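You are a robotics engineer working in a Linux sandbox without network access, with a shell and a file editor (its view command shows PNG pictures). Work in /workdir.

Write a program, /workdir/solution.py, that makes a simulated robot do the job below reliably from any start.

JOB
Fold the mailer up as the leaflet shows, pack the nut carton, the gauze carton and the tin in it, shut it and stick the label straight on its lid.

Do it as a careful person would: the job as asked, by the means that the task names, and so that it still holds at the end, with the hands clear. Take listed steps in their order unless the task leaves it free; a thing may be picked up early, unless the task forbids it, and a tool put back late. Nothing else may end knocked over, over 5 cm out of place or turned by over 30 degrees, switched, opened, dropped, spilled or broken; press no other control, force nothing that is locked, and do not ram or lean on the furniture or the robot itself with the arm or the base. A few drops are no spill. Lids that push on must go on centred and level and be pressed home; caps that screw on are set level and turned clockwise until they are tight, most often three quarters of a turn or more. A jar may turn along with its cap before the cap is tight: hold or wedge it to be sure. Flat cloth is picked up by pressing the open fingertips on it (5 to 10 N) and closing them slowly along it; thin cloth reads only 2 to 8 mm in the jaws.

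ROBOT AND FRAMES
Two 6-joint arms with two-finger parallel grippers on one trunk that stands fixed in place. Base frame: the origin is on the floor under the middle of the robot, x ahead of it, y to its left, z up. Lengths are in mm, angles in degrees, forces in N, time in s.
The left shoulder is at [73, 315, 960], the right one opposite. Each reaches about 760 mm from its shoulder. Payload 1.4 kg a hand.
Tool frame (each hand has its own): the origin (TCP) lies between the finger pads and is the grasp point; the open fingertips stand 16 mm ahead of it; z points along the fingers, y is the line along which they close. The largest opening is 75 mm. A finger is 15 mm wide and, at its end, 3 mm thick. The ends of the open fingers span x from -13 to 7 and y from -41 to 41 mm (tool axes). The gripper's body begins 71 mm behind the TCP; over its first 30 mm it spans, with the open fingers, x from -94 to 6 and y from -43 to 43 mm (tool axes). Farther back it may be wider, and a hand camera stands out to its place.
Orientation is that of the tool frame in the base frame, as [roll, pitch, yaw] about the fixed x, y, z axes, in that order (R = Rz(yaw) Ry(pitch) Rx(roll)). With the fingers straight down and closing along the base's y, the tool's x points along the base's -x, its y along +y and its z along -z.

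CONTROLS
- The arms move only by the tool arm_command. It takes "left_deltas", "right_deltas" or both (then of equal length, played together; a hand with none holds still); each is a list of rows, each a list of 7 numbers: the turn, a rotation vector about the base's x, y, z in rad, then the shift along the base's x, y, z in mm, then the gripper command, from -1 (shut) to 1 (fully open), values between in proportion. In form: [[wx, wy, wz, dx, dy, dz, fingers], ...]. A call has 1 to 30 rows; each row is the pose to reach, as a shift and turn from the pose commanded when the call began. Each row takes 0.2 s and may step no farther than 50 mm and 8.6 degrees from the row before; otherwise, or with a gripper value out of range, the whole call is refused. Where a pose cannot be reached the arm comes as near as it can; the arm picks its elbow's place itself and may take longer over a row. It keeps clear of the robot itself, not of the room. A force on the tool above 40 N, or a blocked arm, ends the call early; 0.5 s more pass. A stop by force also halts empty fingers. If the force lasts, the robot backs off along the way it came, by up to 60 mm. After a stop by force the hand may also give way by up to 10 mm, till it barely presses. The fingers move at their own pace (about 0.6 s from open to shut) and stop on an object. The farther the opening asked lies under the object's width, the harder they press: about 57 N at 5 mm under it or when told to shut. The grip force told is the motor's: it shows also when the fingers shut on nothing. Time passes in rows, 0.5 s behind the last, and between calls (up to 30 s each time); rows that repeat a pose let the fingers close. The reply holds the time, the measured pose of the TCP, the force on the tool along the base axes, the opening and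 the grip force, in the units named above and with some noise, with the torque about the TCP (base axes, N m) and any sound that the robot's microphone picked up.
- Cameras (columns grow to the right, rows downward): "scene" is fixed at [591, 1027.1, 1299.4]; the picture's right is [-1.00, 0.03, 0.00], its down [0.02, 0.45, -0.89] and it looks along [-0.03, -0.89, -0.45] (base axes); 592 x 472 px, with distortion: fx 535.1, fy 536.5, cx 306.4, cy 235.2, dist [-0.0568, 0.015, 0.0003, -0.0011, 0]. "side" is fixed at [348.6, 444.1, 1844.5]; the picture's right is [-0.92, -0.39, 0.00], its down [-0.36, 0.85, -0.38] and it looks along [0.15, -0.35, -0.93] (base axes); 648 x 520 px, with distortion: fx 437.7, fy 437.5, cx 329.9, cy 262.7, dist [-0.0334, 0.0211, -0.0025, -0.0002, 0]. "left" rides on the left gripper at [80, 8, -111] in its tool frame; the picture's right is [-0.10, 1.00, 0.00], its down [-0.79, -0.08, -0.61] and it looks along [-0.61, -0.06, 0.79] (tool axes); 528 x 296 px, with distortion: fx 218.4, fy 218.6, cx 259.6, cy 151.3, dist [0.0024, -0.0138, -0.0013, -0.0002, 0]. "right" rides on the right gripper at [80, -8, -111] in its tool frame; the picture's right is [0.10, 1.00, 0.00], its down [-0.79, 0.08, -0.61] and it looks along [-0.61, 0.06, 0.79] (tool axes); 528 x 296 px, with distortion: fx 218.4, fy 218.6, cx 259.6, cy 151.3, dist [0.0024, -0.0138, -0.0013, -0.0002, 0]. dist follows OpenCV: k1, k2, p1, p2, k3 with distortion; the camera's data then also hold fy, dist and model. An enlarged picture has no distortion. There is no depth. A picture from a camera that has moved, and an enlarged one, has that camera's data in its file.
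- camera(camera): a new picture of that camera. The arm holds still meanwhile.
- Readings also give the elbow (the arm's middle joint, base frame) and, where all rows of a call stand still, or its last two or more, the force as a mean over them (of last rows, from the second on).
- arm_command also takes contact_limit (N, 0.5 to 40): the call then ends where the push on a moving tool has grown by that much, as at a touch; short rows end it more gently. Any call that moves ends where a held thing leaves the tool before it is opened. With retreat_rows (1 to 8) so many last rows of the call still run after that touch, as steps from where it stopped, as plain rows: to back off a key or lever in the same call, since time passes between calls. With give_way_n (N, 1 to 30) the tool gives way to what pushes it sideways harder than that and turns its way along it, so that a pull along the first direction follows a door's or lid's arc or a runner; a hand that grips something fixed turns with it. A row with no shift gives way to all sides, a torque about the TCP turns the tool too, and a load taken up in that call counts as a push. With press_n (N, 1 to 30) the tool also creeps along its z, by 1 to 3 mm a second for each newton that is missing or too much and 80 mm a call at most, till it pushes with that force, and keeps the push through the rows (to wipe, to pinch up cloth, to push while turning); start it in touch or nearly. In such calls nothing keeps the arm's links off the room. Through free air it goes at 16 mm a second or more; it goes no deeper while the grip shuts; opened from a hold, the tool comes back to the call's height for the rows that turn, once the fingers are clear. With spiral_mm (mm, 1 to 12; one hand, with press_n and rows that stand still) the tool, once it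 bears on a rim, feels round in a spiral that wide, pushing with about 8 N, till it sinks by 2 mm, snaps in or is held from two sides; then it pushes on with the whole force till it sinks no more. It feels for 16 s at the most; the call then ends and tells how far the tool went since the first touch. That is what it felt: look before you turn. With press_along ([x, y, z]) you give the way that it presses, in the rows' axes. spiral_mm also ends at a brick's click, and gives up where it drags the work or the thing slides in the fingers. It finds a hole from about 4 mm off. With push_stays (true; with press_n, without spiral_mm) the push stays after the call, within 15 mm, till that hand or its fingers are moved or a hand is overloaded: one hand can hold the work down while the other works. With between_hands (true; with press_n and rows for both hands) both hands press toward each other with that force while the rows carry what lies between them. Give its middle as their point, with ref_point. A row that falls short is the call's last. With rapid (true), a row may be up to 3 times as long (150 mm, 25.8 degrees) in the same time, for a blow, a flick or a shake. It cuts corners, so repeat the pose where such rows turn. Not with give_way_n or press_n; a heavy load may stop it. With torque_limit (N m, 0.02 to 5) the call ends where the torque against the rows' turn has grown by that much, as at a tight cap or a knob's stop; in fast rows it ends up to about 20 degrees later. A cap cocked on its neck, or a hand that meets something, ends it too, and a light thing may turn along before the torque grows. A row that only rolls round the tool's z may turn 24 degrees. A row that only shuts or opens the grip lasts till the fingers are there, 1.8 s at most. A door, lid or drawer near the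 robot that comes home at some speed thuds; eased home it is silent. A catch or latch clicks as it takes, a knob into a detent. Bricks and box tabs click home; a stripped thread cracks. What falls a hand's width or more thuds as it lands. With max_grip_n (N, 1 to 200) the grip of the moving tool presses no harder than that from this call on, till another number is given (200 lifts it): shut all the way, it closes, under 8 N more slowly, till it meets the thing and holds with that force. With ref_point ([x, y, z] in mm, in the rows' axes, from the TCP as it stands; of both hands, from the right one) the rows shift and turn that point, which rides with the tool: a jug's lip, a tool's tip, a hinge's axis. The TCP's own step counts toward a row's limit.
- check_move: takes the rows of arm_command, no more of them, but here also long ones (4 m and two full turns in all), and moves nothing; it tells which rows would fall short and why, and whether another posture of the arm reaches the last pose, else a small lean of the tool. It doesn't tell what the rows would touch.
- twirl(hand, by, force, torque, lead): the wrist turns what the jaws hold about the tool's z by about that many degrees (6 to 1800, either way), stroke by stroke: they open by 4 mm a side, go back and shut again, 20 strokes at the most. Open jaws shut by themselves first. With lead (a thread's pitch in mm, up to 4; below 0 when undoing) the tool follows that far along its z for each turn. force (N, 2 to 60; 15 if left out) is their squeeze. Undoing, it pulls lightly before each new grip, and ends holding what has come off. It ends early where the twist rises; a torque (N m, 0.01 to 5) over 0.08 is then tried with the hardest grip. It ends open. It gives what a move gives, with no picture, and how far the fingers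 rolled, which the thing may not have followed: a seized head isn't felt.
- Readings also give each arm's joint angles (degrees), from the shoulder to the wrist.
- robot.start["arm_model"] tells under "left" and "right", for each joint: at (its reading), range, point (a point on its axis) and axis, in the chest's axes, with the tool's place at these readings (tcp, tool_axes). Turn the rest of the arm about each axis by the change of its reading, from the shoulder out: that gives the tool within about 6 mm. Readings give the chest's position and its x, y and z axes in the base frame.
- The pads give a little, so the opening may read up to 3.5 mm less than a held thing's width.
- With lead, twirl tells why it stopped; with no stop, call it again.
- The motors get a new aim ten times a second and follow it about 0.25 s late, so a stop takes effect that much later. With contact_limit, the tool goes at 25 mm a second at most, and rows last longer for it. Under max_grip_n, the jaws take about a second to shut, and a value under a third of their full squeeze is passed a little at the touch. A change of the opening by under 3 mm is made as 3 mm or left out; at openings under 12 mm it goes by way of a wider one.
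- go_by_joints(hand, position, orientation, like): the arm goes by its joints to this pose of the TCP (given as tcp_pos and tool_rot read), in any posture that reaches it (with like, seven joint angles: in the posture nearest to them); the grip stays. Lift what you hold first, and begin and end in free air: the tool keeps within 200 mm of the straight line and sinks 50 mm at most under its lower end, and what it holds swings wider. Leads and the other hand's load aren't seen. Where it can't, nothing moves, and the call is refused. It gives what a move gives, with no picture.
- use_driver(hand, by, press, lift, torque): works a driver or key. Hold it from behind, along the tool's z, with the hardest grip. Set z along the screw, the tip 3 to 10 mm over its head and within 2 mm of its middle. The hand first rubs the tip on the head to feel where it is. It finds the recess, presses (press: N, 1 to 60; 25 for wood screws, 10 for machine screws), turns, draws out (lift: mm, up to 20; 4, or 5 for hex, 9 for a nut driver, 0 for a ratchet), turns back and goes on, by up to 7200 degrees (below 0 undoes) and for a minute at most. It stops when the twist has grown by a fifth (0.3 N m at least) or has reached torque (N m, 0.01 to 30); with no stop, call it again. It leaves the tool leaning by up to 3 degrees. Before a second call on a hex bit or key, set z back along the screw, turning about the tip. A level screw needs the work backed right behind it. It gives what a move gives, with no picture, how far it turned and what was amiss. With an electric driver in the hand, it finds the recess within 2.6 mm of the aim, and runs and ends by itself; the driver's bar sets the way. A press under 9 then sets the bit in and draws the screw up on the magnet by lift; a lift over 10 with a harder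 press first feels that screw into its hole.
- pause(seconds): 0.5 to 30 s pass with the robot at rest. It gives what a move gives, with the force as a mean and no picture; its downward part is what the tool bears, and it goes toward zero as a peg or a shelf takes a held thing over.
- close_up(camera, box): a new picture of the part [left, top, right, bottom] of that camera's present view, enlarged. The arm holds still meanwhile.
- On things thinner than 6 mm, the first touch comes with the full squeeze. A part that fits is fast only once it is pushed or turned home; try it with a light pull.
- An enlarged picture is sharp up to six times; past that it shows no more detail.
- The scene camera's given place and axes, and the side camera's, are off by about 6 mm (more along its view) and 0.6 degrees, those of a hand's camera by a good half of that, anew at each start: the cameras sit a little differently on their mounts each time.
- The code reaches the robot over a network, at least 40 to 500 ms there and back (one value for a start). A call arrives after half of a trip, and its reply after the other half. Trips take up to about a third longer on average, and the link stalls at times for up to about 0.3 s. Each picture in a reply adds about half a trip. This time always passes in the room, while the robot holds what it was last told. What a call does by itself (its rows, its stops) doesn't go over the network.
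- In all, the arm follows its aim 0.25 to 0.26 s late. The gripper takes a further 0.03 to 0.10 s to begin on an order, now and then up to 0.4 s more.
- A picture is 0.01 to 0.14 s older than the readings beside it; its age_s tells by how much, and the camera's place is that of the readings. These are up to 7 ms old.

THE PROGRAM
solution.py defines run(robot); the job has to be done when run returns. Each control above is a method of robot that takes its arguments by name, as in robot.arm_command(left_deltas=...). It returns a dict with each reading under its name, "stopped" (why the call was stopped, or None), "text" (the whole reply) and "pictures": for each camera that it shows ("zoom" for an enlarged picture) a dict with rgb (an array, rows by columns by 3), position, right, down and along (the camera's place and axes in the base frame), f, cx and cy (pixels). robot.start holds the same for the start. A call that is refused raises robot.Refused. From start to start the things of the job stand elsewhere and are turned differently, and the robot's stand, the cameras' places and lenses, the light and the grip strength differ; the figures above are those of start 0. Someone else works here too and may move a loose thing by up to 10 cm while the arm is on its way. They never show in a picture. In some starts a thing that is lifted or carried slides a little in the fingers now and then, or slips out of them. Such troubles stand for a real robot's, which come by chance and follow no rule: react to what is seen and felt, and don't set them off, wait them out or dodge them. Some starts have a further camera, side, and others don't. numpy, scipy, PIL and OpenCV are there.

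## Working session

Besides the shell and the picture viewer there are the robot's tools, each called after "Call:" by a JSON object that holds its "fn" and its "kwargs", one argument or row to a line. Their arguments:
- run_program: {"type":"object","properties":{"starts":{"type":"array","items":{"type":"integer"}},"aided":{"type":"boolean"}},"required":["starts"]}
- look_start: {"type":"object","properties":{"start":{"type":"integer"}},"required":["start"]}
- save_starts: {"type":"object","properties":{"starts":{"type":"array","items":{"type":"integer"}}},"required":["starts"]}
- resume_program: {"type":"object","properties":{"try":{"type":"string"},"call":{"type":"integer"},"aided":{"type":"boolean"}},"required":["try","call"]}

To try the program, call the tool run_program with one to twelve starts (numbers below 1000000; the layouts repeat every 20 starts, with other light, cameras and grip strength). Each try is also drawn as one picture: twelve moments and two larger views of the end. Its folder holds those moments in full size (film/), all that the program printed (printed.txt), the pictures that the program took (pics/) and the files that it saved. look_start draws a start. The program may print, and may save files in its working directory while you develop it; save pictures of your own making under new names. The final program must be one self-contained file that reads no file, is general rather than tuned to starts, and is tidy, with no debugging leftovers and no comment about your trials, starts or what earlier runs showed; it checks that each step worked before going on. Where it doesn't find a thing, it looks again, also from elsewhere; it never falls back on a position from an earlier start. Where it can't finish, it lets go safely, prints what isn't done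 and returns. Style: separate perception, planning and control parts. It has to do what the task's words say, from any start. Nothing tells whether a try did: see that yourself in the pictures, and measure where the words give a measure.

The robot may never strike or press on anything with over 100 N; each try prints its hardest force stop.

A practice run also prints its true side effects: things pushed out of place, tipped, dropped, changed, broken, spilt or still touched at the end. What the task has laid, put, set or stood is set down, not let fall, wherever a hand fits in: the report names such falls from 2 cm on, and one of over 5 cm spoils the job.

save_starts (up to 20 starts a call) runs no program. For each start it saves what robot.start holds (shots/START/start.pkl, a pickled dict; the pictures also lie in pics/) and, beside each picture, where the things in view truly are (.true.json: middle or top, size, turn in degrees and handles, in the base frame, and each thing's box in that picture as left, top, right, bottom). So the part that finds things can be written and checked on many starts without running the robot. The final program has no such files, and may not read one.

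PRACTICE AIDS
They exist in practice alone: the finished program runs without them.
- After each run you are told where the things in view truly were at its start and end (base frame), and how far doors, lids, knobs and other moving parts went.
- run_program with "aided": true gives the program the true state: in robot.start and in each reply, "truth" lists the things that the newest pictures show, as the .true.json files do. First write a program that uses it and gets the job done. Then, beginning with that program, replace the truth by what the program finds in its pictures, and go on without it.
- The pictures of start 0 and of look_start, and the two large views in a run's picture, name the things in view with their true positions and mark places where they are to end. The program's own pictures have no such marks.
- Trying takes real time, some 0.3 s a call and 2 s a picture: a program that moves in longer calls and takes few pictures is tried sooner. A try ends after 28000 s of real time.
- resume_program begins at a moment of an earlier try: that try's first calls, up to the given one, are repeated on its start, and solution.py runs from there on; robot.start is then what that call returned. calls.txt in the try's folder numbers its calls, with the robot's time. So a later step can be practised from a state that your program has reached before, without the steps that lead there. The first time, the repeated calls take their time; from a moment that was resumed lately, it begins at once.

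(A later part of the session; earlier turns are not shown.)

```bash
cd /workdir; cat src/see.py
```

```text
GOOD_FIT = 0.42
SEARCH_ORDER = ['back'] + [name for name in CREASES if name not in ('back', 'topL', 'topR')]
TELLTALES = {'back': ('base', 'tuck', 'lid'), 'lid': ('tuck',), 'front': ('front_earL', 'front_earR'), 'outerL': ('topL', 'innerL'),
             'outerR': ('topR', 'innerR')}
MAP_CELL = 6.0
TABLE_MAP = np.dstack([*np.mgrid[-90:1050:MAP_CELL, -660:660:MAP_CELL], np.full((190, 220), TABLE)])
WORK_AREA = (np.abs(TABLE_MAP[..., 0] - 530) < 200) & (np.abs(TABLE_MAP[..., 1]) < 450)
BLANK_MAP = np.min(list(OUTLINE_MAPS.values()), 0)


def off_blank(place, points):
    """How far points on the table lie outside the flat blank in this place."""
    flat = apply(inverse(place), points)[..., :2] - MAP_ORIGIN
    within = np.clip(flat, 0, (679, 629))
    return sample(BLANK_MAP, within) + np.linalg.norm(flat - within, axis=-1)


def colours_at(views, cells):
    seen = [(view, *view.sees(TABLE_MAP[cells])) for view in views]
    return np.vstack([sample(view.rgb, pixels)[shown] for view, pixels, shown in seen]).astype(float)


def find_palette(views, place=None):
    """The mat's colour in one camera's views, and the card's tint beside it; None if they show too little. Without the
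    flat blank's place, the mat is taken to be the greyer half of the table."""
    if place is None:
        colours = colours_at(views, WORK_AREA)
        ranked = colours[np.argsort(tint_of(colours / 128))]
        mat, card = (ranked[int(a * len(ranked)):int(b * len(ranked))] for a, b in ((.15, .45), (.8, .95)))
    else:
        off = off_blank(place, TABLE_MAP)
        mat, card = colours_at(views, WORK_AREA & (off > 25) & (off < 150)), colours_at(views, off < -12)
    if min(len(mat), len(card)) < 150:
        return None
    mat = np.median(mat, 0) + 1
    return mat, max(0.1, np.median(tint_of(card / mat)))


def find_blank(views):
    """The flat blank's place, and the places in which the single views show it; None if it is not found."""
    yaws, reach = np.arange(0, 360, 5), int(330 / MAP_CELL)
    patch = np.dstack([*np.mgrid[-reach:reach + 1, -reach:reach + 1] * MAP_CELL, np.zeros((2 * reach + 1,) * 2)])
    offs = [off_blank(flat_frame(0, 0, yaw), patch) for yaw in yaws]
    stencils = [np.float32((off < 1) - 1.0 * ((off > 1) & (off < 35))) for off in offs]
    matches = []
    for view in views:
        pixels, shown = view.sees(TABLE_MAP)
        evidence = (2 * sample(view.card, pixels) - 1) * (shown & (TABLE_MAP[..., 0] > 230))
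        matches.append(np.array([cv2.matchTemplate(evidence, s, cv2.TM_CCORR) / np.abs(s).sum() for s in stencils]))
    window = dict(size=(5, 19, 19), mode=('wrap', 'nearest', 'nearest'))
    total = sum(maximum_filter(match, **window) + 0.2 * match for match in matches)
    near = maximum_filter(total == total.max(), **window)

    def place(scores):
        turn, i, j = np.unravel_index(scores.argmax(), scores.shape)
        return flat_frame(*TABLE_MAP[i + reach, j + reach, :2], wrap(yaws[turn]))
    singles = [(view, place(match * near)) for view, match in zip(views, matches) if match[near].max() > 0.4]
    return (place(total), singles) if len(singles) > 1 else None


def survey_blank(world, views):
    """Find the flat blank in the first views, and with it the cameras' colours and errors. Returns whether it was found."""
    by_camera = {view.camera: [v for v in views if v.camera == view.camera] for view in views}
    world.palettes = {camera: find_palette(by_camera[camera]) for camera in HANDS}
    found = find_blank([world.adopt(view) for view in views if view.camera in HANDS])
    if found is None:
        return False
    world.may_have_slid(30, 10, found[0])
    spots = vec((-170, -20, CARD), (170, -20, CARD), (0, 220, CARD))
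    for view, pixels in [(view, view.project(apply(place, spots))) for view, place in found[1]]:
        world.observe_spots(view, spots, pixels, 4.0)
    world.observe([view for view, _ in found[1]])
    palettes = {camera: find_palette([world.adopt(v) for v in own], world.ground) for camera, own in by_camera.items()}
    world.palettes.update({camera: palette for camera, palette in palettes.items() if palette})
    used = [view for view, _ in found[1]]
    world.observe([world.adopt(view) for view in views if view.camera in world.palettes and view not in used])
    return True


def likeness(world, views, folds=None, panels=PANELS, slack=0.5):
    """For each panel, how well its cut edges show within this many mm of the model's, and over how many samples."""
    frames, total = world.panels(**(folds or {})), np.zeros((len(PANELS), 2))
    which = np.array([name in panels for name in PANELS])[EDGE_PANEL]
    for view in views:
        *edges, seen = world.edges_in(view, frames, which)
        if seen.any():
            points, pixels, normals, cut = (values[seen] for values in edges)
            reach = 0.7 + slack * view.f[0] / np.linalg.norm(points - view.pose[:3, 3], axis=1)[:, None]
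            strength = edge_strength(view, pixels, normals, cut, np.linspace(-reach, reach + np.maximum(cut, 0)[:, None], 9)[..., 0].T).max(1)
            card = sample(view.card, pixels - (reach + 2) * normals)
            merit = np.tanh(strength / 0.06) * (0.3 + 0.7 * card) + 0.3 * card - 0.65 - (points[:, 2] < TABLE - 4)
            np.add.at(total, EDGE_PANEL[which][seen], np.column_stack([merit, np.ones(len(merit))]))
    return total.T


def fold_choices(world, name):
    """The states to try for one crease, and the panels that tell them apart."""
    if name == 'back':
        return ([dict(back=a, tilt=a) for a in np.arange(0, 45, 1.0)] + [dict(back=a, tilt=0) for a in np.arange(30, 125, 1.0)]), PANELS
    if name.startswith('inner'):
        return [{'top' + name[-1]: 0.46 * a, name: 0.54 * a} for a in range(0, 190, 3)], [name]
    if name == 'lid' and world.doubt('tuck') + world.folds['tuck'] > 15:
        return [dict(lid=a, tuck=t) for a in range(-12, 99, 3) for t in (0, *range(36, 130, 9))], carried_by(name)
    low, high = (-40, 130) if 'ear' in name else (-8, 104) if name.startswith('outer') else (-15, 130)
    return [{name: a} for a in np.arange(low, high, 2.5)], [name] if name.startswith('outer') else carried_by(name)


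def find_place(world, views, folds):
    """The place near the known one in which the mailer, so folded, covers nothing but card in the views."""
    frames, ground = world.panels(**folds), world.ground
    points = np.vstack([apply(frames[name], np.insert(EDGE_POINT - 4 * EDGE_NORMAL, 2, 1.5, 1)[EDGE_PANEL == i][::3])
                        for i, name in enumerate(PANELS)])
    shifts = np.mgrid[-120:121:8, -120:121:8, :1].reshape(3, -1).T
    best = (-np.inf, ground)
    for turn in range(-48, 49, 4):
        turned = about(ground[:3, 3], UP, turn)
        scores = -0.02 * (np.linalg.norm(shifts, axis=1) + abs(turn))
        for view in views:
            pixels, shown = view.sees(apply(turned, points) + shifts[:, None])
            scores += np.where(shown, sample(view.card, pixels), 0.8).sum(1)
        best = max(best, (scores.max(), frame(p=shifts[scores.argmax()]) @ turned @ ground), key=lambda pair: pair[0])
    return best[1]


def track_mailer(world, views, former):
    """Fit the mailer to the views, whether it has been folded as expected or is nearer its former folds, and also if
    it has been moved. Returns how good the fit is."""
    for name in ANGLES:
        world.expect(name, None, np.hypot(world.doubt(name), 1.0))
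    prior, expected = (world.x, world.cov), world.folds
    unsure = [name.replace('tilt', 'back') for name in ANGLES if world.doubt(name) > 3.5]

    def fit(place, folds, spread):
        world.x, world.cov = prior[0].copy(), prior[1].copy()
        world.may_have_slid(spread, spread / 2, place)
        for name, angle in folds.items():
            world.expect(name, angle, min(world.doubt(name) + abs(angle - expected[name]), 10 if name.startswith('top') else 1.5 * spread))
        world.observe(views, 4)

    def search(name):
        states, panels = fold_choices(world, name)

        def merit(state):
            surprise = min(abs(state.get(name, world.folds[name]) - folds[name]) for folds in (expected, former))
            return likeness(world, views, state, panels, 1.5)[0].sum() - 3 * bool(state) - min(surprise, 40) / (8 if name in unsure else 3)
        for crease, angle in max([{}] + states, key=merit).items():
            world.expect(crease, angle)

    def refine(place, folds):
        fit(place, folds, 4)
        for searched in unsure, ():
            score, samples = likeness(world, views)
            poor = [name for name, bad in zip(PANELS, score < 0.33 * samples - 1) if bad]
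            for name in SEARCH_ORDER:
                if name in searched or set(poor) & {name, *TELLTALES.get(name, ())}:
                    search(name)
            fit(world.ground, world.folds, 1.5)
        score, samples = likeness(world, views).sum(1)
        return score, score / max(samples, 100), world.x, world.cov
    results = [refine(world.ground, expected)]
    rocked = [dict(former, back=a, tilt=a) for a in (12, 25) if former['back'] < 45]
    for folds in [former, expected] + rocked:
        if max(result[1] for result in results) < GOOD_FIT:
            world.x, world.cov = prior
            results.append(refine(find_place(world, [world.adopt(view) for view in views], folds), folds))
    _, share, world.x, world.cov = max(results, key=lambda result: result[0])
    if share < GOOD_FIT / 2:
        world.x, world.cov = prior
    return share


def mosaic(views, level):
    """The colours on the table's map, as most of the views show them if all that they show lay at this level."""
    seen = [(view, *view.sees(TABLE_MAP + (level - TABLE) * UP)) for view in views]
    colours = np.ma.array([sample(view.colour, pixels) for view, pixels, _ in seen],
                          mask=[np.dstack([~shown] * 3) for _, _, shown in seen])
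    return np.ma.median(colours, 0).filled(1).astype(np.float32)


def find_table_edge(colours, blank):
    """Where the table ends towards the robot: a rim's width before the mat does."""
    beside = (np.abs(TABLE_MAP[..., 1]) < 480) & (off_blank(blank, TABLE_MAP) > 10)
    rim = ((tint_of(colours) > 0.15) & beside).sum(1) > 0.6 * beside.sum(1)
    x = TABLE_MAP[:, 0, 0]
    return x[rim & (x < 450)].max(initial=BASE['left'][0]) - 10


def find_leaflet(colours):
    """The solid that the leaflet's stand fills, or None."""
    white = cv2.morphologyEx(np.uint8((colours.min(2) > 1.15) & (tint_of(colours) < 0.06)), cv2.MORPH_OPEN, np.ones((2, 25)))
    if white.sum() < 100:
        return None
    foot = cv2.boxPoints(cv2.minAreaRect(np.float32(TABLE_MAP[white > 0][:, :2])))
    return np.array([(*corner, TABLE + z) for corner in foot for z in (0, 250)])


def rectangle(width, length):
    return vec((-1, -1), (1, -1), (1, 1), (-1, 1)) * (width / 2, length / 2)


class Looks:
    """A thing's looks: a white patch of this size amid a hue, which weights on the logarithms of red, green and blue
    and an offset tell. The hue fills a body of this outline and height; one without height is a mere surround."""

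    def __init__(self, patch, hue, outline, height, yaws):
        self.patch, self.hue, self.outline, self.height, self.yaws = rectangle(*patch), vec(*hue), outline, height, yaws

    def marks(self, colour):
        """How much each colour has the hue, and how white it is."""
        hue = np.log(colour + 0.1) @ self.hue[:3] + self.hue[3]
        return [np.float32(np.clip(mark, 0, 1)) for mark in (hue / 0.3, (colour.min(-1) - 0.9) / 0.4)]

    def stencils(self, yaw, foot, cell, half):
        """Weights for the two marks on a map of the top's plane, on which the foot shows shifted this far."""
        def drawn(points):
            hull = cv2.convexHull(np.round(16 * (points[:, ::-1] / cell + half)).astype(np.int32))
            return cv2.fillConvexPoly(np.zeros((2 * half + 1,) * 2, np.uint8), hull, 1, shift=4)

        def contrast(area, whole, width):
            ring = (cv2.distanceTransform(1 - whole, cv2.DIST_L2, 3) * cell < width) > whole
            return np.float32(area / area.sum() - ring / max(ring.sum(), 1))
        top, patch = (outline @ rot(UP, yaw)[:2, :2].T for outline in (self.outline, self.patch))
        body, patch = drawn(np.vstack([top, top + foot])), drawn(patch)
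        return contrast(body > patch, body, self.height / 2), contrast(patch, patch, 4.5) * self.patch.any()


THINGS = {'gauze carton': Looks((45, 34), (-2, 3, -1, -0.1), rectangle(52, 44), ITEM_HEIGHT, range(0, 180, 10)),
          'nut carton': Looks((32, 62), (-1, 0, 1, -0.15), rectangle(42, 72), ITEM_HEIGHT, range(0, 180, 10)),
          'tin': Looks((0, 0), (1, -2, 1, -0.35), cv2.ellipse2Poly((0, 0), (240, 240), 0, 0, 360, 10) / 10, ITEM_HEIGHT, (0,)),
          'label': Looks((60, 85), (0, 0, -1.5, 0.5), rectangle(104, 129), 0, range(-90, 90, 10))}


def match_thing(view, name, plane, reach, cell, yaws):
    """How well a thing shows at best with its top in this plane, within this reach of the origin, and in what pose."""
    looks = THINGS[name]
    half = int((np.linalg.norm(looks.outline, axis=1).max() + 1.4 * looks.height) / cell)
    n = int(reach / cell) + half
    spots = np.dstack([*np.mgrid[-n:n + 1, -n:n + 1] * cell, np.zeros((2 * n + 1,) * 2)])
    pixels, shown = view.sees(apply(plane, spots))
    marks = [mark * shown for mark in looks.marks(sample(view.colour, pixels))]
    eye, best = apply(inverse(plane), view.pose[:3, 3]), (-np.inf,)
    foot = np.clip(eye[:2] * looks.height / (abs(eye[2]) + looks.height), -18, 18)
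    for yaw in yaws:
        hue, white = (cv2.matchTemplate(*pair, cv2.TM_CCORR) for pair in zip(marks, looks.stencils(yaw, foot, cell, half)))
        merit = np.maximum(hue, 0) * (bool(looks.height) + white)
        i, j = np.unravel_index(merit.argmax(), merit.shape)
        if merit[i, j] > best[0]:
            best = merit[i, j], plane @ frame(rot(UP, yaw), spots[i + half, j + half])
    return best


def find_thing(views, name, plane, reach, share=1.0):
    """The pose in which a thing stands on this plane, within this reach of its origin; None if less than this
    share of it shows."""
    looks, matches = THINGS[name], []
    for view in views:
        top = plane @ frame(p=looks.height * UP)
        top[:3, 3] = match_thing(view, name, top, reach, 2.5, looks.yaws)[1][:3, 3]
        top = match_thing(view, name, top, min(reach, 20), 1.5, looks.yaws)[1]
        matches.append(match_thing(view, name, top, 4, 0.5, range(-7, 8) if len(looks.yaws) > 1 else (0,)))
    merit, top = max(matches, key=lambda match: match[0])
    return top @ frame(p=-looks.height * UP) if merit > share * (0.2 if looks.height else 0.55) else None
```

```bash
cd /workdir; sed -n '/^class World/,$p' src/world.py; cat /tmp/tr.py
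```

```text
class World:
    """Running estimate (a Kalman filter) of the mailer's place and folds and of the errors of arms and cameras."""

    def __init__(self):
        parts = [('place', np.zeros(6), [30, 30, .05, .02, .02, 10]), ('folds', np.zeros(16), np.full(16, .05))]
        parts += [(hand, ARM_MEAN, ARM_SPREAD) for hand in HANDS]
        parts += [(camera, np.zeros(6), [.6, .6, .6, 6, 6, 10]) for camera in ('scene', 'side')]
        self.at, self.palettes, n = {}, {}, 0
        for name, mean, _ in parts:
            self.at[name] = np.arange(n, n + len(mean))
            n += len(mean)
        self.x = np.concatenate([p[1] for p in parts])
        self.cov = np.diag(np.concatenate([p[2] for p in parts]) ** 2.0)

    @property
    def base(self):
        x, y, z, _, roll, yaw = self.x[:6]
        return flat_frame(x, y, yaw, TABLE + z) @ small_move([0, roll, 0, 0, 0, 0])

    @property
    def ground(self):
        """The mailer's frame, laid flat on the table."""
        return flat_frame(self.x[0], self.x[1], self.x[5])

    @property
    def folds(self):
        return {name: self.x[index] for name, index in ANGLES.items()}

    def panels(self, **folds):
        return panel_frames(self.base, {**self.folds, **folds})

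    def tool(self, posture):
        return posture.true_frames(self.x[self.at[posture.hand]])[-1]

    def _forget(self, index, value, spread):
        self.cov[index, :] = self.cov[:, index] = 0
        self.cov[index, index] = spread ** 2
        if value is not None:
            self.x[index] = value

    def expect(self, crease, angle=None, spread=10.0):
        self._forget(ANGLES[crease], angle, spread)

    def doubt(self, crease):
        i = ANGLES[crease]
        return np.sqrt(self.cov[i, i])

    def may_have_slid(self, mm, degrees, to=None):
        if to is not None:
            self.x[[0, 1, 5]] = to[0, 3], to[1, 3], yaw_of(to)
        self.cov[[0, 1, 5], [0, 1, 5]] += vec(mm, mm, degrees) ** 2

    def camera_pose(self, view, p=None):
        p = self.x[self.at[view.camera]] if p is None else p
        if view.camera in HANDS:
            return view.postures[view.camera].true_frames(p)[-1] @ view.mount @ small_move(p[30:36])
        return view.given @ small_move(p)

    def adopt(self, view):
        """Give a view its camera's true pose and colours, as far as they are known."""
        view.pose = self.camera_pose(view)
        view.mask = self.robot_mask(view)
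        if view.camera in self.palettes:
            view.develop(*self.palettes[view.camera])
        return view

    def _camera_slopes(self, view):
        """How the camera moves in its own axes with each of its error terms."""
        p = self.x[self.at[view.camera]]
        back = inverse(self.camera_pose(view, p))
        steps = [back @ self.camera_pose(view, p + 1e-3 * e) for e in np.eye(len(p))]
        return np.array([np.r_[np.degrees([D[2, 1], D[0, 2], D[1, 0]]), D[:3, 3]] for D in steps]).T / 1e-3

    def robot_mask(self, view):
        """The pixels in which the robot's arms may stand."""
        mask = np.zeros(view.rgb.shape[:2], np.uint8)
        back = inverse(view.pose)
        for hand, posture in view.postures.items():
            frames = posture.true_frames(self.x[self.at[hand]])
            solids = [apply(frames[6], s) for s in hand_solids(hand, posture.gap)]
            if hand == view.camera:
                solids, slack = solids[:-2], 1.5
            else:
                solids += [apply(frames[link], s) for link, s in ARM_SOLIDS] + [BASE[hand] + s for s in FOOT_SOLIDS]
                slack = 4.0
            for solid in solids:
                depth = apply(back, solid)[:, 2]
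                if depth.max() > 20:
                    hull = cv2.convexHull(np.round(view.project(solid)).astype(np.int32))
                    cv2.fillConvexPoly(mask, hull, 1)
                    cv2.polylines(mask, [hull], True, 1, 1 + int(2 * slack * view.f[0] / max(depth.mean(), 60)))
        return mask

    def edges_in(self, view, frames, which=slice(None)):
        """The edge samples on the faces turned to the camera: points, pixels, normals in the picture,
        width of the dark cut face in pixels, and whether nothing hides them."""
        eye = view.pose[:3, 3]
        panel = EDGE_PANEL[which]
        F, mate = np.array([frames[name] for name in PANELS])[[panel, EDGE_MATE[which]]]
        creased = panel != EDGE_MATE[which]
        sharp = ~creased | ((F[:, :3, 2] * mate[:, :3, 2]).sum(1) < 0.75)
        points = np.einsum('nij,nj->ni', F[:, :3, :2], EDGE_POINT[which]) + F[:, :3, 3]
        out = np.einsum('nij,nj->ni', F[:, :3, :2], EDGE_NORMAL[which])
        face = F[:, :3, 2]
        height = ((eye - points) * face).sum(1) - CARD / 2
        points = points + face * CARD * (height > 0)[:, None] + out * (creased * np.where(height > 0, -1.7, 1))[:, None]
        face = face * np.sign(height)[:, None]
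        pixels, ahead, beyond, under = view.project(np.array([points, points + np.cross(face, out), points + out,
                                                              points - CARD * face]))
        along = ahead - pixels
        normals = np.column_stack([along[:, 1], -along[:, 0]]) / (np.linalg.norm(along, axis=1)[:, None] + 1e-9)
        normals *= np.sign(((beyond - pixels) * normals).sum(1))[:, None]
        distance = np.linalg.norm(eye - points, axis=1)
        seen = view.inside(pixels, 4) & ((points - eye) @ view.pose[:3, 2] > 25) & (np.abs(height) > 0.08 * distance)
        seen &= sharp & (sample(view.mask, pixels) == 0)
        for index, name in enumerate(PANELS):
            back = inverse(frames[name])
            p, e = apply(back, points), apply(back, eye)
            for level in (0.3, CARD - 0.3):
                t = (level - p[:, 2]) / (e[2] - p[:, 2] + 1e-9)
                hit = off_outline(name, p + t[:, None] * (e - p)) < 1.0
                seen &= ~(hit & (t * distance > 1.5) & (t < 1) & (panel != index))
        return points, pixels, normals, ((under - pixels) * normals).sum(1) * ~creased, seen

    def _slopes(self, view, frames, points, normals, panel):
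        """How far each edge sample moves along its normal with the mailer's terms, and with the camera's pose."""
        here = view.project(points)
        pull = np.column_stack([((view.project(points + .01 * e) - here) * normals).sum(1) / .01 for e in np.eye(3)])
        degree = np.pi / 180
        turn = np.cross(points - self.base[:3, 3], pull) * degree
        pivot, axis = crease_line(frames, 'back')
        columns = [pull, -np.cross(points - pivot, pull) @ axis[:, None] * degree, turn @ self.ground[:3, 1:3]]
        for crease, carried in zip(CREASES, CARRIES):
            pivot, axis = crease_line(frames, crease)
            columns.append((np.cross(points - pivot, pull) @ axis * degree * carried[panel])[:, None])
        R = view.pose[:3, :3]
        return np.hstack(columns), -np.hstack([np.cross(points - view.pose[:3, 3], pull) @ R * degree, pull @ R])

    def observe(self, views, rounds=7, afresh=False):
        """Fit the model's edges to the pictures; afresh, these take the place of all earlier ones. Returns, for each
        panel, how many samples were found of how many should have been seen."""
        n = len(self.x)
        wobble = np.concatenate([[.08] * 3 + [.35] * 3 if v.camera in HANDS else [.004] * 3 + [.05] * 3 for v in views])
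        prior = np.zeros((n + len(wobble),) * 2)
        prior[:n, :n], prior[n:, n:] = self.cov, np.diag(wobble ** 2)
        start = np.r_[self.x, np.zeros(len(wobble))]
        state, cov, firm = start.copy(), prior, np.linalg.inv(prior)
        if afresh:
            blank = World()
            start[22:n], firm[:n, :n] = blank.x[22:], np.linalg.inv(blank.cov)
        slopes = [self._camera_slopes(v) for v in views]
        for step in range(rounds):
            frames, batches = self.panels(), []
            counts = np.zeros((len(PANELS), 2), int)
            for k, view in enumerate(views):
                own = np.arange(n + 6 * k, n + 6 * k + 6)
                view.pose = self.camera_pose(view) @ small_move(state[own])
                if step % 3 == 0:
                    view.mask = self.robot_mask(view)
                points, pixels, normals, cut, seen = self.edges_in(view, frames)
                if not seen.any():
                    continue
                J = np.zeros((seen.sum(), len(state)))
                J[:, :22], J[:, own] = self._slopes(view, frames, points[seen], normals[seen], EDGE_PANEL[seen])
                J[:, self.at[view.camera]] = J[:, own] @ slopes[k]
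                scale = view.f[0] / np.linalg.norm(points[seen] - view.pose[:3, 3], axis=1)
                noise = np.hypot(0.45, 0.4 * scale)
                unsure = np.sqrt(((J @ (prior * 0.2 ** step + (cov if step else 0))) * J).sum(1))
                window = np.hypot(unsure, noise)
                offset, found = find_edges(view, pixels[seen], normals[seen], cut[seen], window)
                np.add.at(counts, EDGE_PANEL[seen], np.column_stack([found & (np.abs(offset) < 2 * noise), found | True]))
                batches.append((J[found], offset[found], noise[found], window[found]))
            if not batches:
                break
            J, offset, noise, window = (np.concatenate(b) for b in zip(*batches))
            change = np.zeros(len(state))
            for narrow in (2.0, 1.2, 0.8, 0.6):
                width = np.maximum(narrow * window, 1.5 * noise)
                weight = 1 / (1 + ((offset - J @ change) / width) ** 2) ** 2 / (noise ** 2 + (0.5 * window) ** 2)
                cov = np.linalg.inv(firm + J.T @ (J * weight[:, None]))
                change = cov @ (J.T @ (weight * offset) - firm @ (state - start))
            state += change
            self.x = state[:n].copy()
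        self.cov = (cov[:n, :n] + cov[:n, :n].T) / 2
        return dict(zip(PANELS, counts))

    def _update(self, H, surprise, noise):
        """Take in a measurement, unless it is too unlikely. Returns whether it was taken."""
        S = H @ self.cov @ H.T + np.eye(len(H)) * noise ** 2
        if surprise @ np.linalg.solve(S, surprise) > 10 * len(H):
            return False
        gain = self.cov @ H.T @ np.linalg.inv(S)
        self.x, self.cov = self.x + gain @ surprise, self.cov - gain @ S @ gain.T
        return True

    def observe_spots(self, view, spots, pixels, noise):
        """Take in that these spots of the flat blank show at these pixels."""
        view.pose, frames, points = self.camera_pose(view), self.panels(), np.repeat(apply(self.base, spots), 2, 0)
        H, normals = np.zeros((len(points), len(self.x))), np.tile(np.eye(2), (len(spots), 1))
        H[:, :22], by_pose = self._slopes(view, frames, points, normals, np.zeros(len(points), int))
        H[:, self.at[view.camera]] = by_pose @ self._camera_slopes(view)
        self._update(H, (pixels - view.project(points[::2])).ravel(), noise)

    def observe_fingertips(self, view):
        """Find the hand camera's seat from where its picture shows the fingertips. Returns how many it found."""
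        hand = view.camera
        gap, terms = view.postures[hand].gap, self.at[hand][30:36]
        corners = [TIP_CORNER + (0, y, 0) for y in ([0] if gap < 2 else [-gap / 2 - 1, gap / 2 + 1])]
        found = 0
        for corner in corners:
            def pixel(p, point=corner):
                return view.project(point, view.mount @ small_move(p))
            here = pixel(self.x[terms])
            seen = find_fingertip(view, here, unit(here - pixel(self.x[terms], corner - (0, 0, 5))))
            if seen is None:
                continue
            H = np.zeros((2, len(self.x)))
            H[:, terms] = np.array([(pixel(self.x[terms] + .01 * e) - here) / .01 for e in np.eye(6)]).T
            found += self._update(H, seen - here, view.f[0] / 800)
        return found


def find_fingertip(view, guess, ahead):
    """The end of the dark finger that points along `ahead` near the pixel `guess`, against a light ground."""
    step = view.f[0] / 146 / 5
    across = vec(ahead[1], -ahead[0])
    a, b = np.mgrid[-60:61, -60:61] * step
    patch = sample(view.rgb, guess + a[..., None] * ahead + b[..., None] * across).astype(np.float32).mean(2)
    patch = cv2.GaussianBlur(patch, (0, 0), 0.8)
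    dark, light = np.percentile(patch, 3), np.percentile(patch, 60)
    count, labels = cv2.connectedComponents((patch < (dark + light) / 2).astype(np.uint8))
    roots = labels[0][labels[0] > 0]
    if light - dark < 30 or not len(roots):
        return None
    rows, columns = np.nonzero(labels == np.bincount(roots).argmax())
    end = rows > rows.max() - 8
    if rows.max() > 115 or np.ptp(columns[end]) > 35:
        return None
    return guess + ((rows.max() - 60) * ahead + (columns[end].mean() - 60) * across) * step


def edge_strength(view, pixels, normals, cut, offsets):
    """How much the picture looks like a card edge at these offsets along each sample's normal."""
    at = pixels[:, None] + normals[:, None] * offsets[..., None]
    along = np.column_stack([normals[:, 1], -normals[:, 0]])[:, None] * 1.5
    slope = sum(sample(view.slope_x, at + k * along) * normals[:, None, :1] +
                sample(view.slope_y, at + k * along) * normals[:, None, 1:] for k in (-1, 0, 1)) / 3
    darker, greyer = -slope[..., 0], np.maximum(-slope[..., 1], 0)
    lit = sample(view.colour, at - 2 * normals[:, None])[..., 0] > 0.8
    strength = np.where((cut > 0.8)[:, None] & lit, np.maximum(darker, 0), np.maximum(darker, -0.6 * darker) + greyer)
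    return strength * (view.inside(at) & (sample(view.mask, at) == 0))


def find_edges(view, pixels, normals, cut, window):
    """For each sample, the offset of the likeliest edge within about three windows, and whether there is one."""
    reach = np.clip(3 * window, 2.5, 45)
    half = int(np.clip(reach.max(), 10, 45))
    offsets = reach[:, None] * np.linspace(-1, 1, 2 * half + 1)
    strength = edge_strength(view, pixels, normals, cut, offsets)
    card = sample(view.card, pixels[:, None] + normals[:, None] * (offsets - 2.5)[..., None])
    peak = (strength[:, 1:-1] >= strength[:, :-2]) & (strength[:, 1:-1] > strength[:, 2:])
    peak &= (strength[:, :-2] > 0) & (strength[:, 2:] > 0) & (strength[:, 1:-1] > 0.018)
    merit = (np.tanh(strength / 0.08) * (0.15 + card) * np.exp(-1.5 * (offsets / reach[:, None]) ** 2))[:, 1:-1] * peak
    rows, best = np.arange(len(pixels)), merit.argmax(1) + 1
    a, b, c = strength[rows, best - 1], strength[rows, best], strength[rows, best + 1]
    shift = 0.5 * (a - c) / np.minimum(a - 2 * b + c, -1e-9)
    return offsets[rows, best] + np.clip(shift, -1, 1) * reach / half, merit.max(1) > 0
from lib import *
import sys
def test(run,only=None,jog=None):
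    D=[d for d in load(f'runs/{run}/views.pkl') if d['tag'].startswith('look')];former=dict.fromkeys(ANGLES,0.)
    for d in D:
        n=int(d['tag'][4:])
        if only and n not in only: continue
        w,vs=reload(d);t=time.process_time();e=w.folds
        if jog is not None: w.x[[0,1,5]]+=jog
        s=track_mailer(w,vs,d.get('former',former));former=f=w.folds;m=d['mailer'];sc,ns=likeness(w,vs)
        print(n,f'{s:.2f} {time.process_time()-t:.0f}s',(apply(w.panels()['base'],(0,0,1.5))-m['centre']).round(),round(wrap(w.x[5]-m['yaw'])),'ERR',*[f'{abbr(k)}={f[k]:.0f}/{a:.0f}' for k,a in d['fresh'].items() if abs(f[k]-a)>3],'| chg',*[f'{abbr(k)}={f[k]:.0f}/{e[k]:.0f}' for k in f if abs(f[k]-e[k])>12 and k not in d['fresh']],'| poor',*[abbr(k) for k,a,b in zip(PANELS,sc,ns) if a<.33*b-1])
def get(run,n):
    d=[d for d in load(f'runs/{run}/views.pkl') if d['tag']==f'look{n}'][0];w,vs=reload(d)
    for k,a in d['fresh'].items(): w.expect(k,a,.5)
    w.expect('tilt',d['mailer']['tilt'],1);w.observe(vs,4);return w,vs
def draw(w,vs):
    ims=[]
    for v in vs[:3]:
        im=v.rgb.copy();_,px,_,_,seen=w.edges_in(v,w.panels())
        for p in px[seen][::2]: cv2.circle(im,(int(round(p[0])),int(round(p[1]))),0,(255,0,0),-1)
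        ims.append(im)
    sheet(ims+[np.dstack([np.uint8(v.card*255*(1-.5*v.mask))]*3) for v in vs[:3]],size=(480,360))
```

```bash
cd /workdir; (cat /tmp/tr.py; cat <<'E'
d=[d for d in load('runs/079_start20/views.pkl') if d['tag']=='look44'][0];w,vs=reload(d)
print({abbr(k):(round(a),round(w.doubt(k),1)) for k,a in w.folds.items()})
w,vs=get('079_start20',44);sc,ns=likeness(w,vs);print({abbr(k):(round(a),int(b)) for k,a,b in zip(PANELS,sc,ns)},sc.sum())
draw(w,vs)
w,vs=reload(d);track_mailer(w,vs,d['former']);sc,ns=likeness(w,vs);print({abbr(k):(round(a),int(b)) for k,a,b in zip(PANELS,sc,ns)},sc.sum(),w.folds['lid'])
E
) | python3 -
```

```text
{'tilt': (-1, np.float64(0.1)), 'F': (90, np.float64(0.1)), 'B': (91, np.float64(0.2)), 'lid': (13, np.float64(6.0)), 'tuck': (51, np.float64(6.0)), 'feL': (95, np.float64(0.4)), 'beL': (95, np.float64(0.3)), 'oL': (90, np.float64(0.1)), 'tL': (84, np.float64(1.0)), 'iL': (95, np.float64(1.0)), 'wL': (89, np.float64(0.2)), 'feR': (91, np.float64(2.2)), 'beR': (89, np.float64(2.2)), 'oR': (91, np.float64(0.1)), 'tR': (88, np.float64(0.8)), 'iR': (91, np.float64(0.8)), 'wR': (87, np.float64(0.2))}
{'base': (11, 23), 'F': (109, 177), 'B': (-5, 12), 'lid': (3, 8), 'tuck': (66, 108), 'feL': (14, 28), 'beL': (0, 0), 'oL': (85, 132), 'tL': (50, 80), 'iL': (12, 20), 'wL': (67, 108), 'feR': (0, 2), 'beR': (-1, 2), 'oR': (10, 16), 'tR': (33, 53), 'iR': (1, 42), 'wR': (18, 37)} 474.7277018946855
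{'base': (-1, 5), 'F': (99, 165), 'B': (-1, 5), 'lid': (62, 192), 'tuck': (110, 187), 'feL': (10, 21), 'beL': (0, 55), 'oL': (81, 132), 'tL': (50, 90), 'iL': (14, 47), 'wL': (15, 26), 'feR': (1, 2), 'beR': (0, 0), 'oR': (10, 16), 'tR': (33, 74), 'iR': (17, 39), 'wR': (0, 0)} 498.81059125571727 89.14624345699792
```

View /tmp/m.jpg

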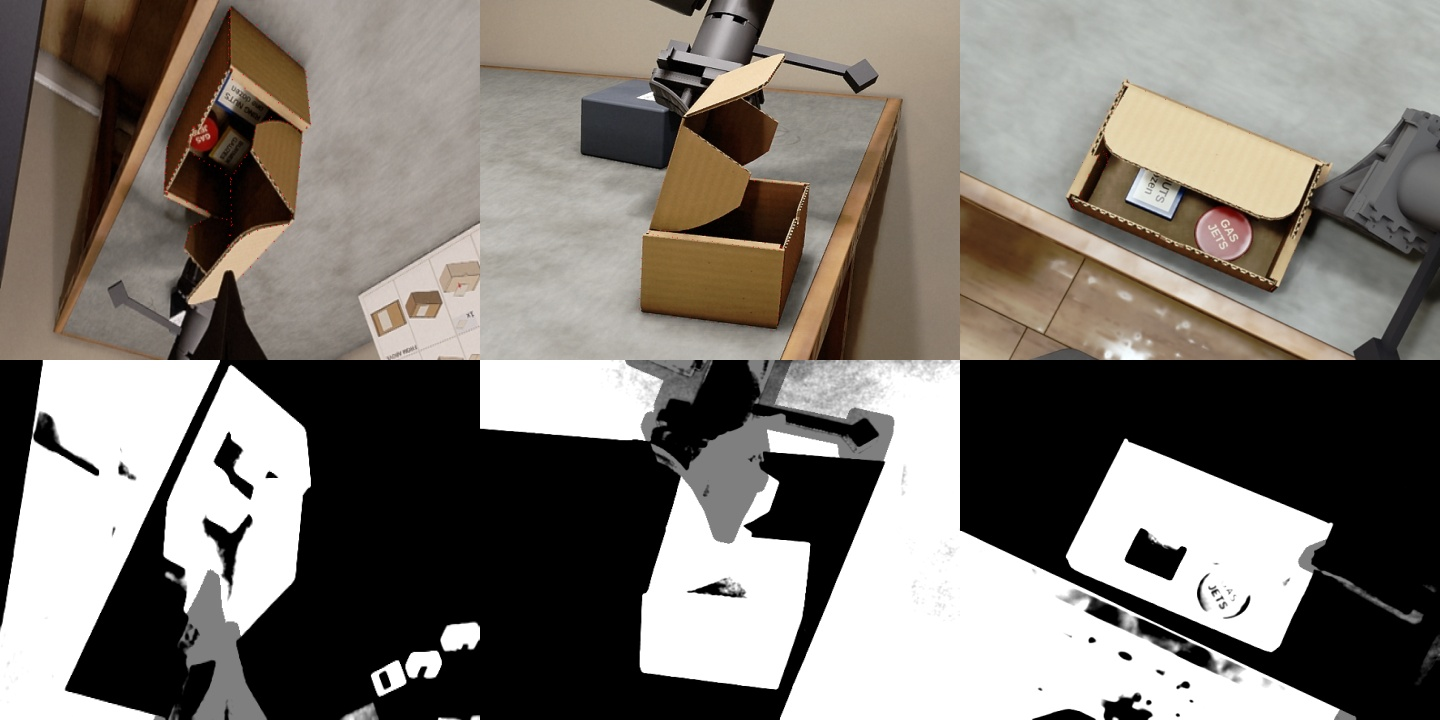

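```bash
cd /workdir; grep -H '   moved' runs/07[69]*/log.txt | cut -c6-150 | head -30; ./lg.sh 079_start20 pack_items fold_wings | cut -c1-130 | head -50; ./lg.sh 079_start21 stick_label | cut -c1-130
```

```text
076_start20/log.txt:   moved mailer [453.0, -15.0, 741.0] [428.0, -11.0, 741.0] -29.0 -44.0
076_start21/log.txt:   moved mailer [404.0, -60.0, 741.0] [391.0, -11.0, 741.0] -97.0 -91.0
076_start22/log.txt:   moved mailer [449.0, 98.0, 741.0] [417.0, 80.0, 741.0] -132.0 -108.0
076_start23/log.txt:   moved mailer [461.0, -60.0, 741.0] [476.0, -114.0, 741.0] 45.0 24.0
076_start23/log.txt:   moved mailer [440.0, -84.0, 741.0] [408.0, -65.0, 741.0] -43.0 -49.0
076_start26/log.txt:   moved mailer [453.0, -60.0, 741.0] [419.0, -67.0, 741.0] -71.0 -79.0
076_start28/log.txt:   moved mailer [453.0, 29.0, 741.0] [423.0, 3.0, 741.0] -46.0 -63.0
076_start28/log.txt:   moved mailer [377.0, -7.0, 742.0] [390.0, 122.0, 742.0] -94.0 -92.0
079_start20/log.txt:   moved mailer [549.0, 41.0, 741.0] [484.0, 41.0, 741.0] 35.0 14.0
079_start20/log.txt:   moved mailer [484.0, 41.0, 741.0] [452.0, 5.0, 741.0] 14.0 -13.0
079_start20/log.txt:   moved mailer [374.0, -3.0, 742.0] [386.0, 55.0, 742.0] -95.0 -92.0
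079_start20/log.txt:   moved mailer [388.0, 56.0, 742.0] [394.0, 16.0, 742.0] -92.0 -88.0
079_start20/log.txt:   moved tin [371.0, -18.0, 752.0] [372.0, -57.0, 752.0] -117.0 -118.0
079_start20/log.txt:   moved gauze carton [387.0, -44.0, 752.0] [395.0, -46.0, 752.0] -89.0 -90.0
079_start20/log.txt:   moved tin [339.0, -47.0, 752.0] [345.0, -46.0, 752.0] -118.0 -119.0
079_start20/log.txt:   moved gauze carton [398.0, -46.0, 751.0] [394.0, -49.0, 751.0] -89.0 -91.0
079_start20/log.txt:   moved gauze carton [394.0, -49.0, 751.0] [404.0, -44.0, 751.0] -91.0 -87.0
079_start20/log.txt:   moved gauze carton [404.0, -44.0, 751.0] [413.0, -43.0, 751.0] -87.0 -86.0
079_start20/log.txt:   moved tin [357.0, -33.0, 751.0] [366.0, -32.0, 751.0] -108.0 -107.0
079_start20/log.txt:   moved tin [364.0, -32.0, 752.0] [364.0, 6.0, 752.0] -107.0 -115.0
079_start20/log.txt:   moved gauze carton [409.0, -10.0, 751.0] [414.0, -15.0, 751.0] -94.0 -93.0
079_start20/log.txt:   moved nut carton [391.0, 49.0, 751.0] [393.0, 44.0, 751.0] -178.0 -178.0
079_start20/log.txt:   moved gauze carton [410.0, -12.0, 751.0] [412.0, -17.0, 751.0] -93.0 -92.0
079_start20/log.txt:   moved tin [364.0, -16.0, 751.0] [365.0, -21.0, 751.0] -126.0 -125.0
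079_start20/log.txt:   moved mailer [385.0, 13.0, 741.0] [351.0, 83.0, 741.0] -88.0 -95.0
079_start20/log.txt:   moved nut carton [387.0, 44.0, 751.0] [357.0, 113.0, 751.0] -178.0 175.0
079_start20/log.txt:   moved gauze carton [407.0, -17.0, 751.0] [369.0, 49.0, 751.0] -92.0 -99.0
079_start20/log.txt:   moved tin [360.0, -22.0, 751.0] [322.0, 50.0, 751.0] -125.0 -132.0
079_start21/log.txt:   moved mailer [362.0, -5.0, 742.0] [381.0, 105.0, 742.0] -94.0 -91.0
079_start21/log.txt:   moved mailer [381.0, 104.0, 742.0] [392.0, 23.0, 742.0] -92.0 -87.0
== pack_items 1872s cpu 85s
   shows gauze carton False 0.0
   located gauze carton [1.8 0.7 0. ] 0
   seen [-1. -2.  0.] 0.43
grip 50.9 l[-418.7 108.2 11.8] e[0.7 1.4 1.7] F[-0. -1. 2.] M[1. 3. 1.] 0 0
grip 50.9 l[21.8 9.4 92.1] e[1.2 3.6 4.4] F[-3. -3. -1.] M[1. 3. 1.] 0 0
set 50.9 l[25.6 14.2 4.4] e[1.4 3.8 2.1] F[-3. -4. 1.] M[1. 4. 1.] 0 0 B=89
look26 fit 0.59 1s [391.  15. -87.] | [ 3. -1.] 0
   shows gauze carton (array([26., 26.]), -1) 0.42
   shows tin False 0.0
   located tin [-0.6  2.8  0. ] 31
   seen [0.5 2.  0. ] 0.64
grip 47.0 l[-368.6 196.3 12.3] e[-0.5 0.1 1.2] F[0. -0. 2.] M[1. 3. 1.] -1 0
grip 47.0 l[22. -18.3 92.1] e[3. 1.3 4.4] F[-4. -2. -2.] M[1. 3. 1.] -1 0
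set 47.0 l[29. -13.6 5.4] e[0. 1.6 1.1] F[-4. -4. 1.] M[1. 2. 1.] -1 0
look27 fit 0.59 1s [388.  13. -87.] | [ 2. -1.] -1
   shows tin False 0.0
grip 2.3 l[-41.8 -54. 38.7] e[0.2 -0.1 -0.8] F[2. 2. -1.] M[1. 2. 2.] -0 0
   moved tin [371.0, -18.0, 752.0] [372.0, -57.0, 752.0] -117.0 -118.0
   ! left hand out of reach, : row 1 (row 1: the arm can't take that pose from this posture; short by 0.0 mm and 3.0 degrees)
look28 fit 0.60 1s [389. -26. -88.] beL=104 | [ 3. -1.] 0
   located tin [ -0.6   8.4 -10. ] 28
   seen [4. 0. 0.] 0.32
grip 0.0 l[51.1 -0.2 20.7] e[-14.9 -13.7 -17.2] F[-1. 1. 7.] M[15. 3. 1.] -3 0
   FAILED the tin is not in the fingers
   moved gauze carton [387.0, -44.0, 752.0] [395.0, -46.0, 752.0] -89.0 -90.0
   moved tin [339.0, -47.0, 752.0] [345.0, -46.0, 752.0] -118.0 -119.0
look29 fit 0.59 15s [362. -19. -87.] beL=100 | [ 3. -1.] -1 ERR iL=92/100
   shows tin False 0.0
   located tin [  0.8   7.5 -10. ] 29
   seen [ 4.  -2.5  0. ] 0.7
   moved gauze carton [398.0, -46.0, 751.0] [394.0, -49.0, 751.0] -89.0 -91.0
grip 50.2 l[37.2 -18.2 18.7] e[-3.8 -0.1 -15.2] F[-2. -2. 9.] M[3. 13. 1.] 1 0 F=91
   moved gauze carton [394.0, -49.0, 751.0] [404.0, -44.0, 751.0] -91.0 -87.0
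   moved gauze carton [404.0, -44.0, 751.0] [413.0, -43.0, 751.0] -87.0 -86.0
   moved tin [357.0, -33.0, 751.0] [366.0, -32.0, 751.0] -108.0 -107.0
   FAILED the mailer has been moved
look30 fit 0.60 16s [388. -16. -80.] feL=99 | [ 3. -2.] 0 ERR tL=87/79 ERR iL=94/100
   shows tin False 0.0
grip 2.3 l[-41.4 -52.9 39.3] e[-0.2 0. -1.3] F[3. 2. -0.] M[1. 1. 2.] -0 0
   moved tin [364.0, -32.0, 752.0] [364.0, 6.0, 752.0] -107.0 -115.0
look31 fit 0.60 2s [389.  19. -88.] beL=97 | [ 2. -1.] 0 ERR tL=86/79
   located tin [ -0.4   8.8 -10. ] 25
   seen False 0.0
   FAILED the tin has been moved
look32 fit 0.60 2s [389.  19. -88.] | [ 3. -1.] 0 ERR tL=86/79 ERR iL=93/100
   shows tin False 0.0
   located tin [ -1.1   8.  -10. ] 25
   seen False 0.0
grip 47.2 l[11.9 -18.1 3.6] e[0.7 -0.3 -0.1] F[1. -1. 4.] M[1. 3. 1.] -0 0
== stick_label 3468s cpu 200s
   shows label False 0.24
   located label [-0.6  0.4  0. ] 0
   label [1.  7.5] -1.0 0.28
look39 fit 0.53 4s [390.  11. -85.] lid=94 tL=85 tR=81 iR=62 | [ 0. -3.] 0 ERR wR=90/105
   shows label (array([ 16.5, -12.5]), 1) 0.42
pressing l[14.5 -21.9 70.2] e[0.5 -0.1 0.8] F[-1. 0. 11.] M[-3. -2. 1.] -0 0 lid=92 tuck=88 wR=105 iR=87 B=91
pressing l[13.2 32.6 70.9] e[1.8 1.4 0.1] F[-1. -2. 10.] M[-3. -2. 1.] -0 0 tR=78
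pressing l[13.9 6.8 70.9] e[1.1 -0.8 0.1] F[1. 1. 12.] M[-3. -2. 1.] -0 0
look40 fit 0.52 7s [390.  11. -85.] feL=76 | [ 1. -3.] 0 ERR wL=93/89 ERR wR=90/106
   shows label (array([ 16., -13.]), 1) 0.56
   things [('gau', [11.0, 30.0, 11.0], 1), ('tin', [10.0, -21.0, 27.0], 0), ('nut', [-36.0, -2.0, 11.0], -89), ('lab', [15.0, -14.
```

```bash
cd /workdir; python3 - <<'E'
from lib import *
D=load('runs/079_start21/views.pkl');P=[d for d in D if d['tag']=='peer'];ims=[]
for d in P[-5:-1]:
    w,vs=reload(d);ims.append(vs[0].rgb);T=d['truth'];off=w.x[:2]-T['mailer']['centre'][:2]
    G=inverse(w.ground);A=G@w.tool(vs[0].postures['right'])
    print(off,T['label'],apply(G,T['label']['centre']+vec(*off,0)),'tip',apply(A,TIP),A[:3,2],'eye',apply(G,vs[0].pose[:3,3]))
D=load('runs/079_start20/views.pkl');P=[d for d in D if d['tag']=='peer']
for d in P[2],P[5]:
    w,vs=reload(d);ims.append(vs[0].rgb);print('eye',apply(inverse(w.ground),vs[0].pose[:3,3]))
sheet(ims,size=(440,330))
E
```

```text
[ 1.6 -3.4] {'name': 'label', 'centre': [484.0, -321.0, 815.0], 'size': [60.0, 85.0, 0.0], 'yaw': -72.0, 'tilt': 0, 'foot_top_z': [814.0, 816.0]} [343.  67.  75.] tip [313.5  25.3 210.3] [ 0.   0.4 -0.9] eye [-41.2 -37.6 331.4]
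[ 1.6 -3.4] {'name': 'label', 'centre': [484.0, -321.0, 815.0], 'size': [60.0, 85.0, 0.0], 'yaw': -72.0, 'tilt': 0, 'foot_top_z': [814.0, 816.0]} [343.  67.  75.] tip [334.7  41.4 176.9] [ 0.   0.1 -1. ] eye [321.6 -54.6 297.1]
[ 1.6 -3.4] {'name': 'label', 'centre': [379.0, -3.0, 882.0], 'size': [60.0, 85.0, 0.0], 'yaw': -85.0, 'tilt': 38, 'foot_top_z': [856.0, 908.0]} [ 17.2 -10.5 142. ] tip [ 15.5 -33.7 163.2] [-0.3  0.8 -0.5] eye [-25.1 -58.  392.3]
[ 2.1 -3.2] {'name': 'label', 'centre': [376.0, -5.0, 812.0], 'size': [60.0, 85.0, 0.0], 'yaw': -84.0, 'tilt': 3, 'foot_top_z': [810.0, 813.0]} [ 17.8 -13.7  72. ] tip [315.4  24.5 210.9] [ 0.   0.4 -0.9] eye [-42.7 -38.9 328. ]
eye [-44.1 -48.2 332.3]
eye [-46.2 -47.6 332.2]
```

View /tmp/m.jpg

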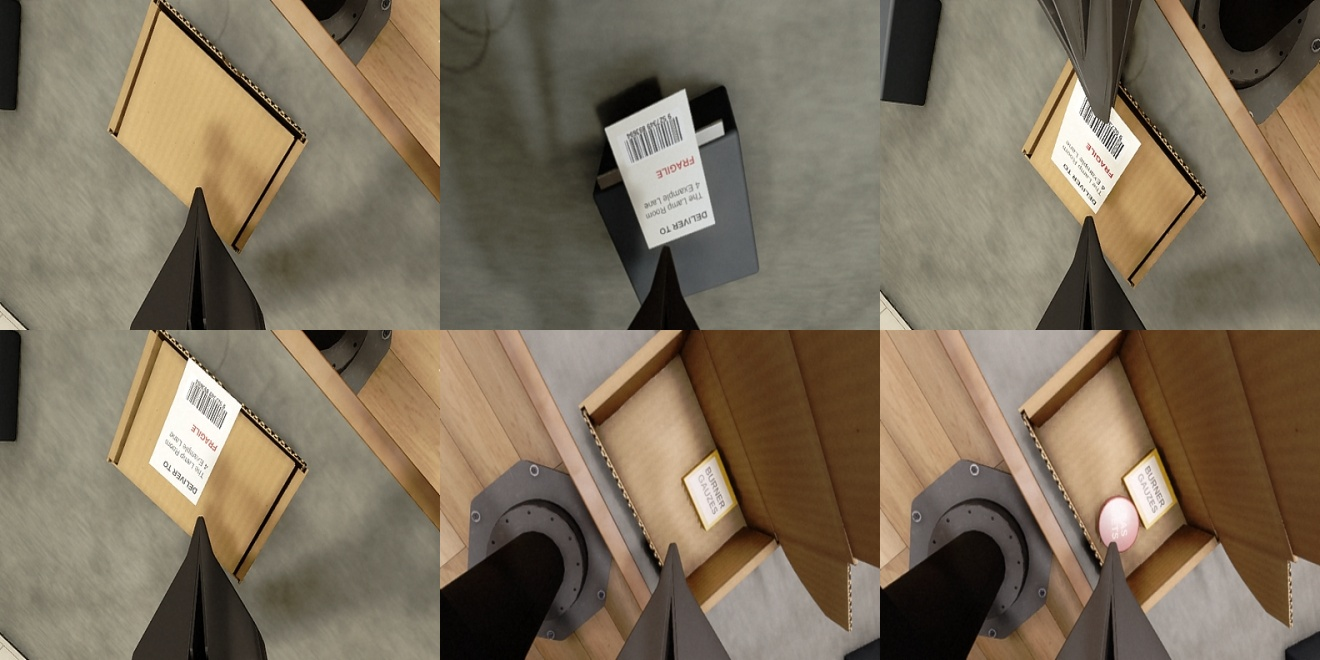

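```bash
cd /workdir; python3 - <<'E'
from lib import *
D=load('runs/079_start21/views.pkl');P=[d for d in D if d['tag']=='peer']
w,vs=reload(P[-4]);lab=find_thing(vs,'label',flat_frame(484,-321,-90,LABEL_LEVEL),60);print(lab[:3,3],yaw_of(lab))
d=P[-3];w,vs=reload(d);v=vs[0];T=w.tool(v.postures['right']);G=inverse(w.ground)
im=cv2.resize(v.rgb,None,fx=2,fy=2,interpolation=cv2.INTER_CUBIC)
def dots(p,c):
    for q in v.project(np.array(p)): cv2.circle(im,(int(2*q[0]+1),int(2*q[1]+1)),3,c,-1)
dots(apply(T,[(6,0,16),(-3,0,16),(6,0,-20)]),(255,0,0))
opts,path=peeling(lab)
for side in 1,-1:
    g=flush_grip(lab,path(20,30,side)[1].pose);E=T@inverse(g)@about(vec(0,-LABEL_HOLD,0),(-1,0,0),LABEL_DROOP)
    if E[2,2]>0: break
print((G@E).round(2),v.postures['right'].q)
C=np.c_[rectangle(60,85),np.zeros(4)];dots(apply(E,C),(0,255,0))
t=d['truth']['label'];L=flat_frame(t['centre'][0]+1.6,t['centre'][1]-3.4,t['yaw'],t['centre'][2])@frame(rot((-1,0,0),t['tilt']));dots(apply(L,C),(0,0,255))
c=(2*v.project(E[:3,3])).astype(int);cv2.imwrite('/tmp/m.jpg',im[max(0,c[1]-200):c[1]+160,c[0]-200:c[0]+200,::-1])
E
grep -n "lab\|lay" runs/073*/printed.txt | cut -c1-170 | tail -14
```

```text
[ 485.5 -320.8  815. ] -72.0
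[[  1.    0.    0.   15.6]
 [ -0.    0.8   0.6  -9.3]
 [  0.   -0.6   0.8 144.1]
 [  0.    0.    0.    1. ]] [ 45.4   2.4 153.4 -33.8 104.4 111.8]
```

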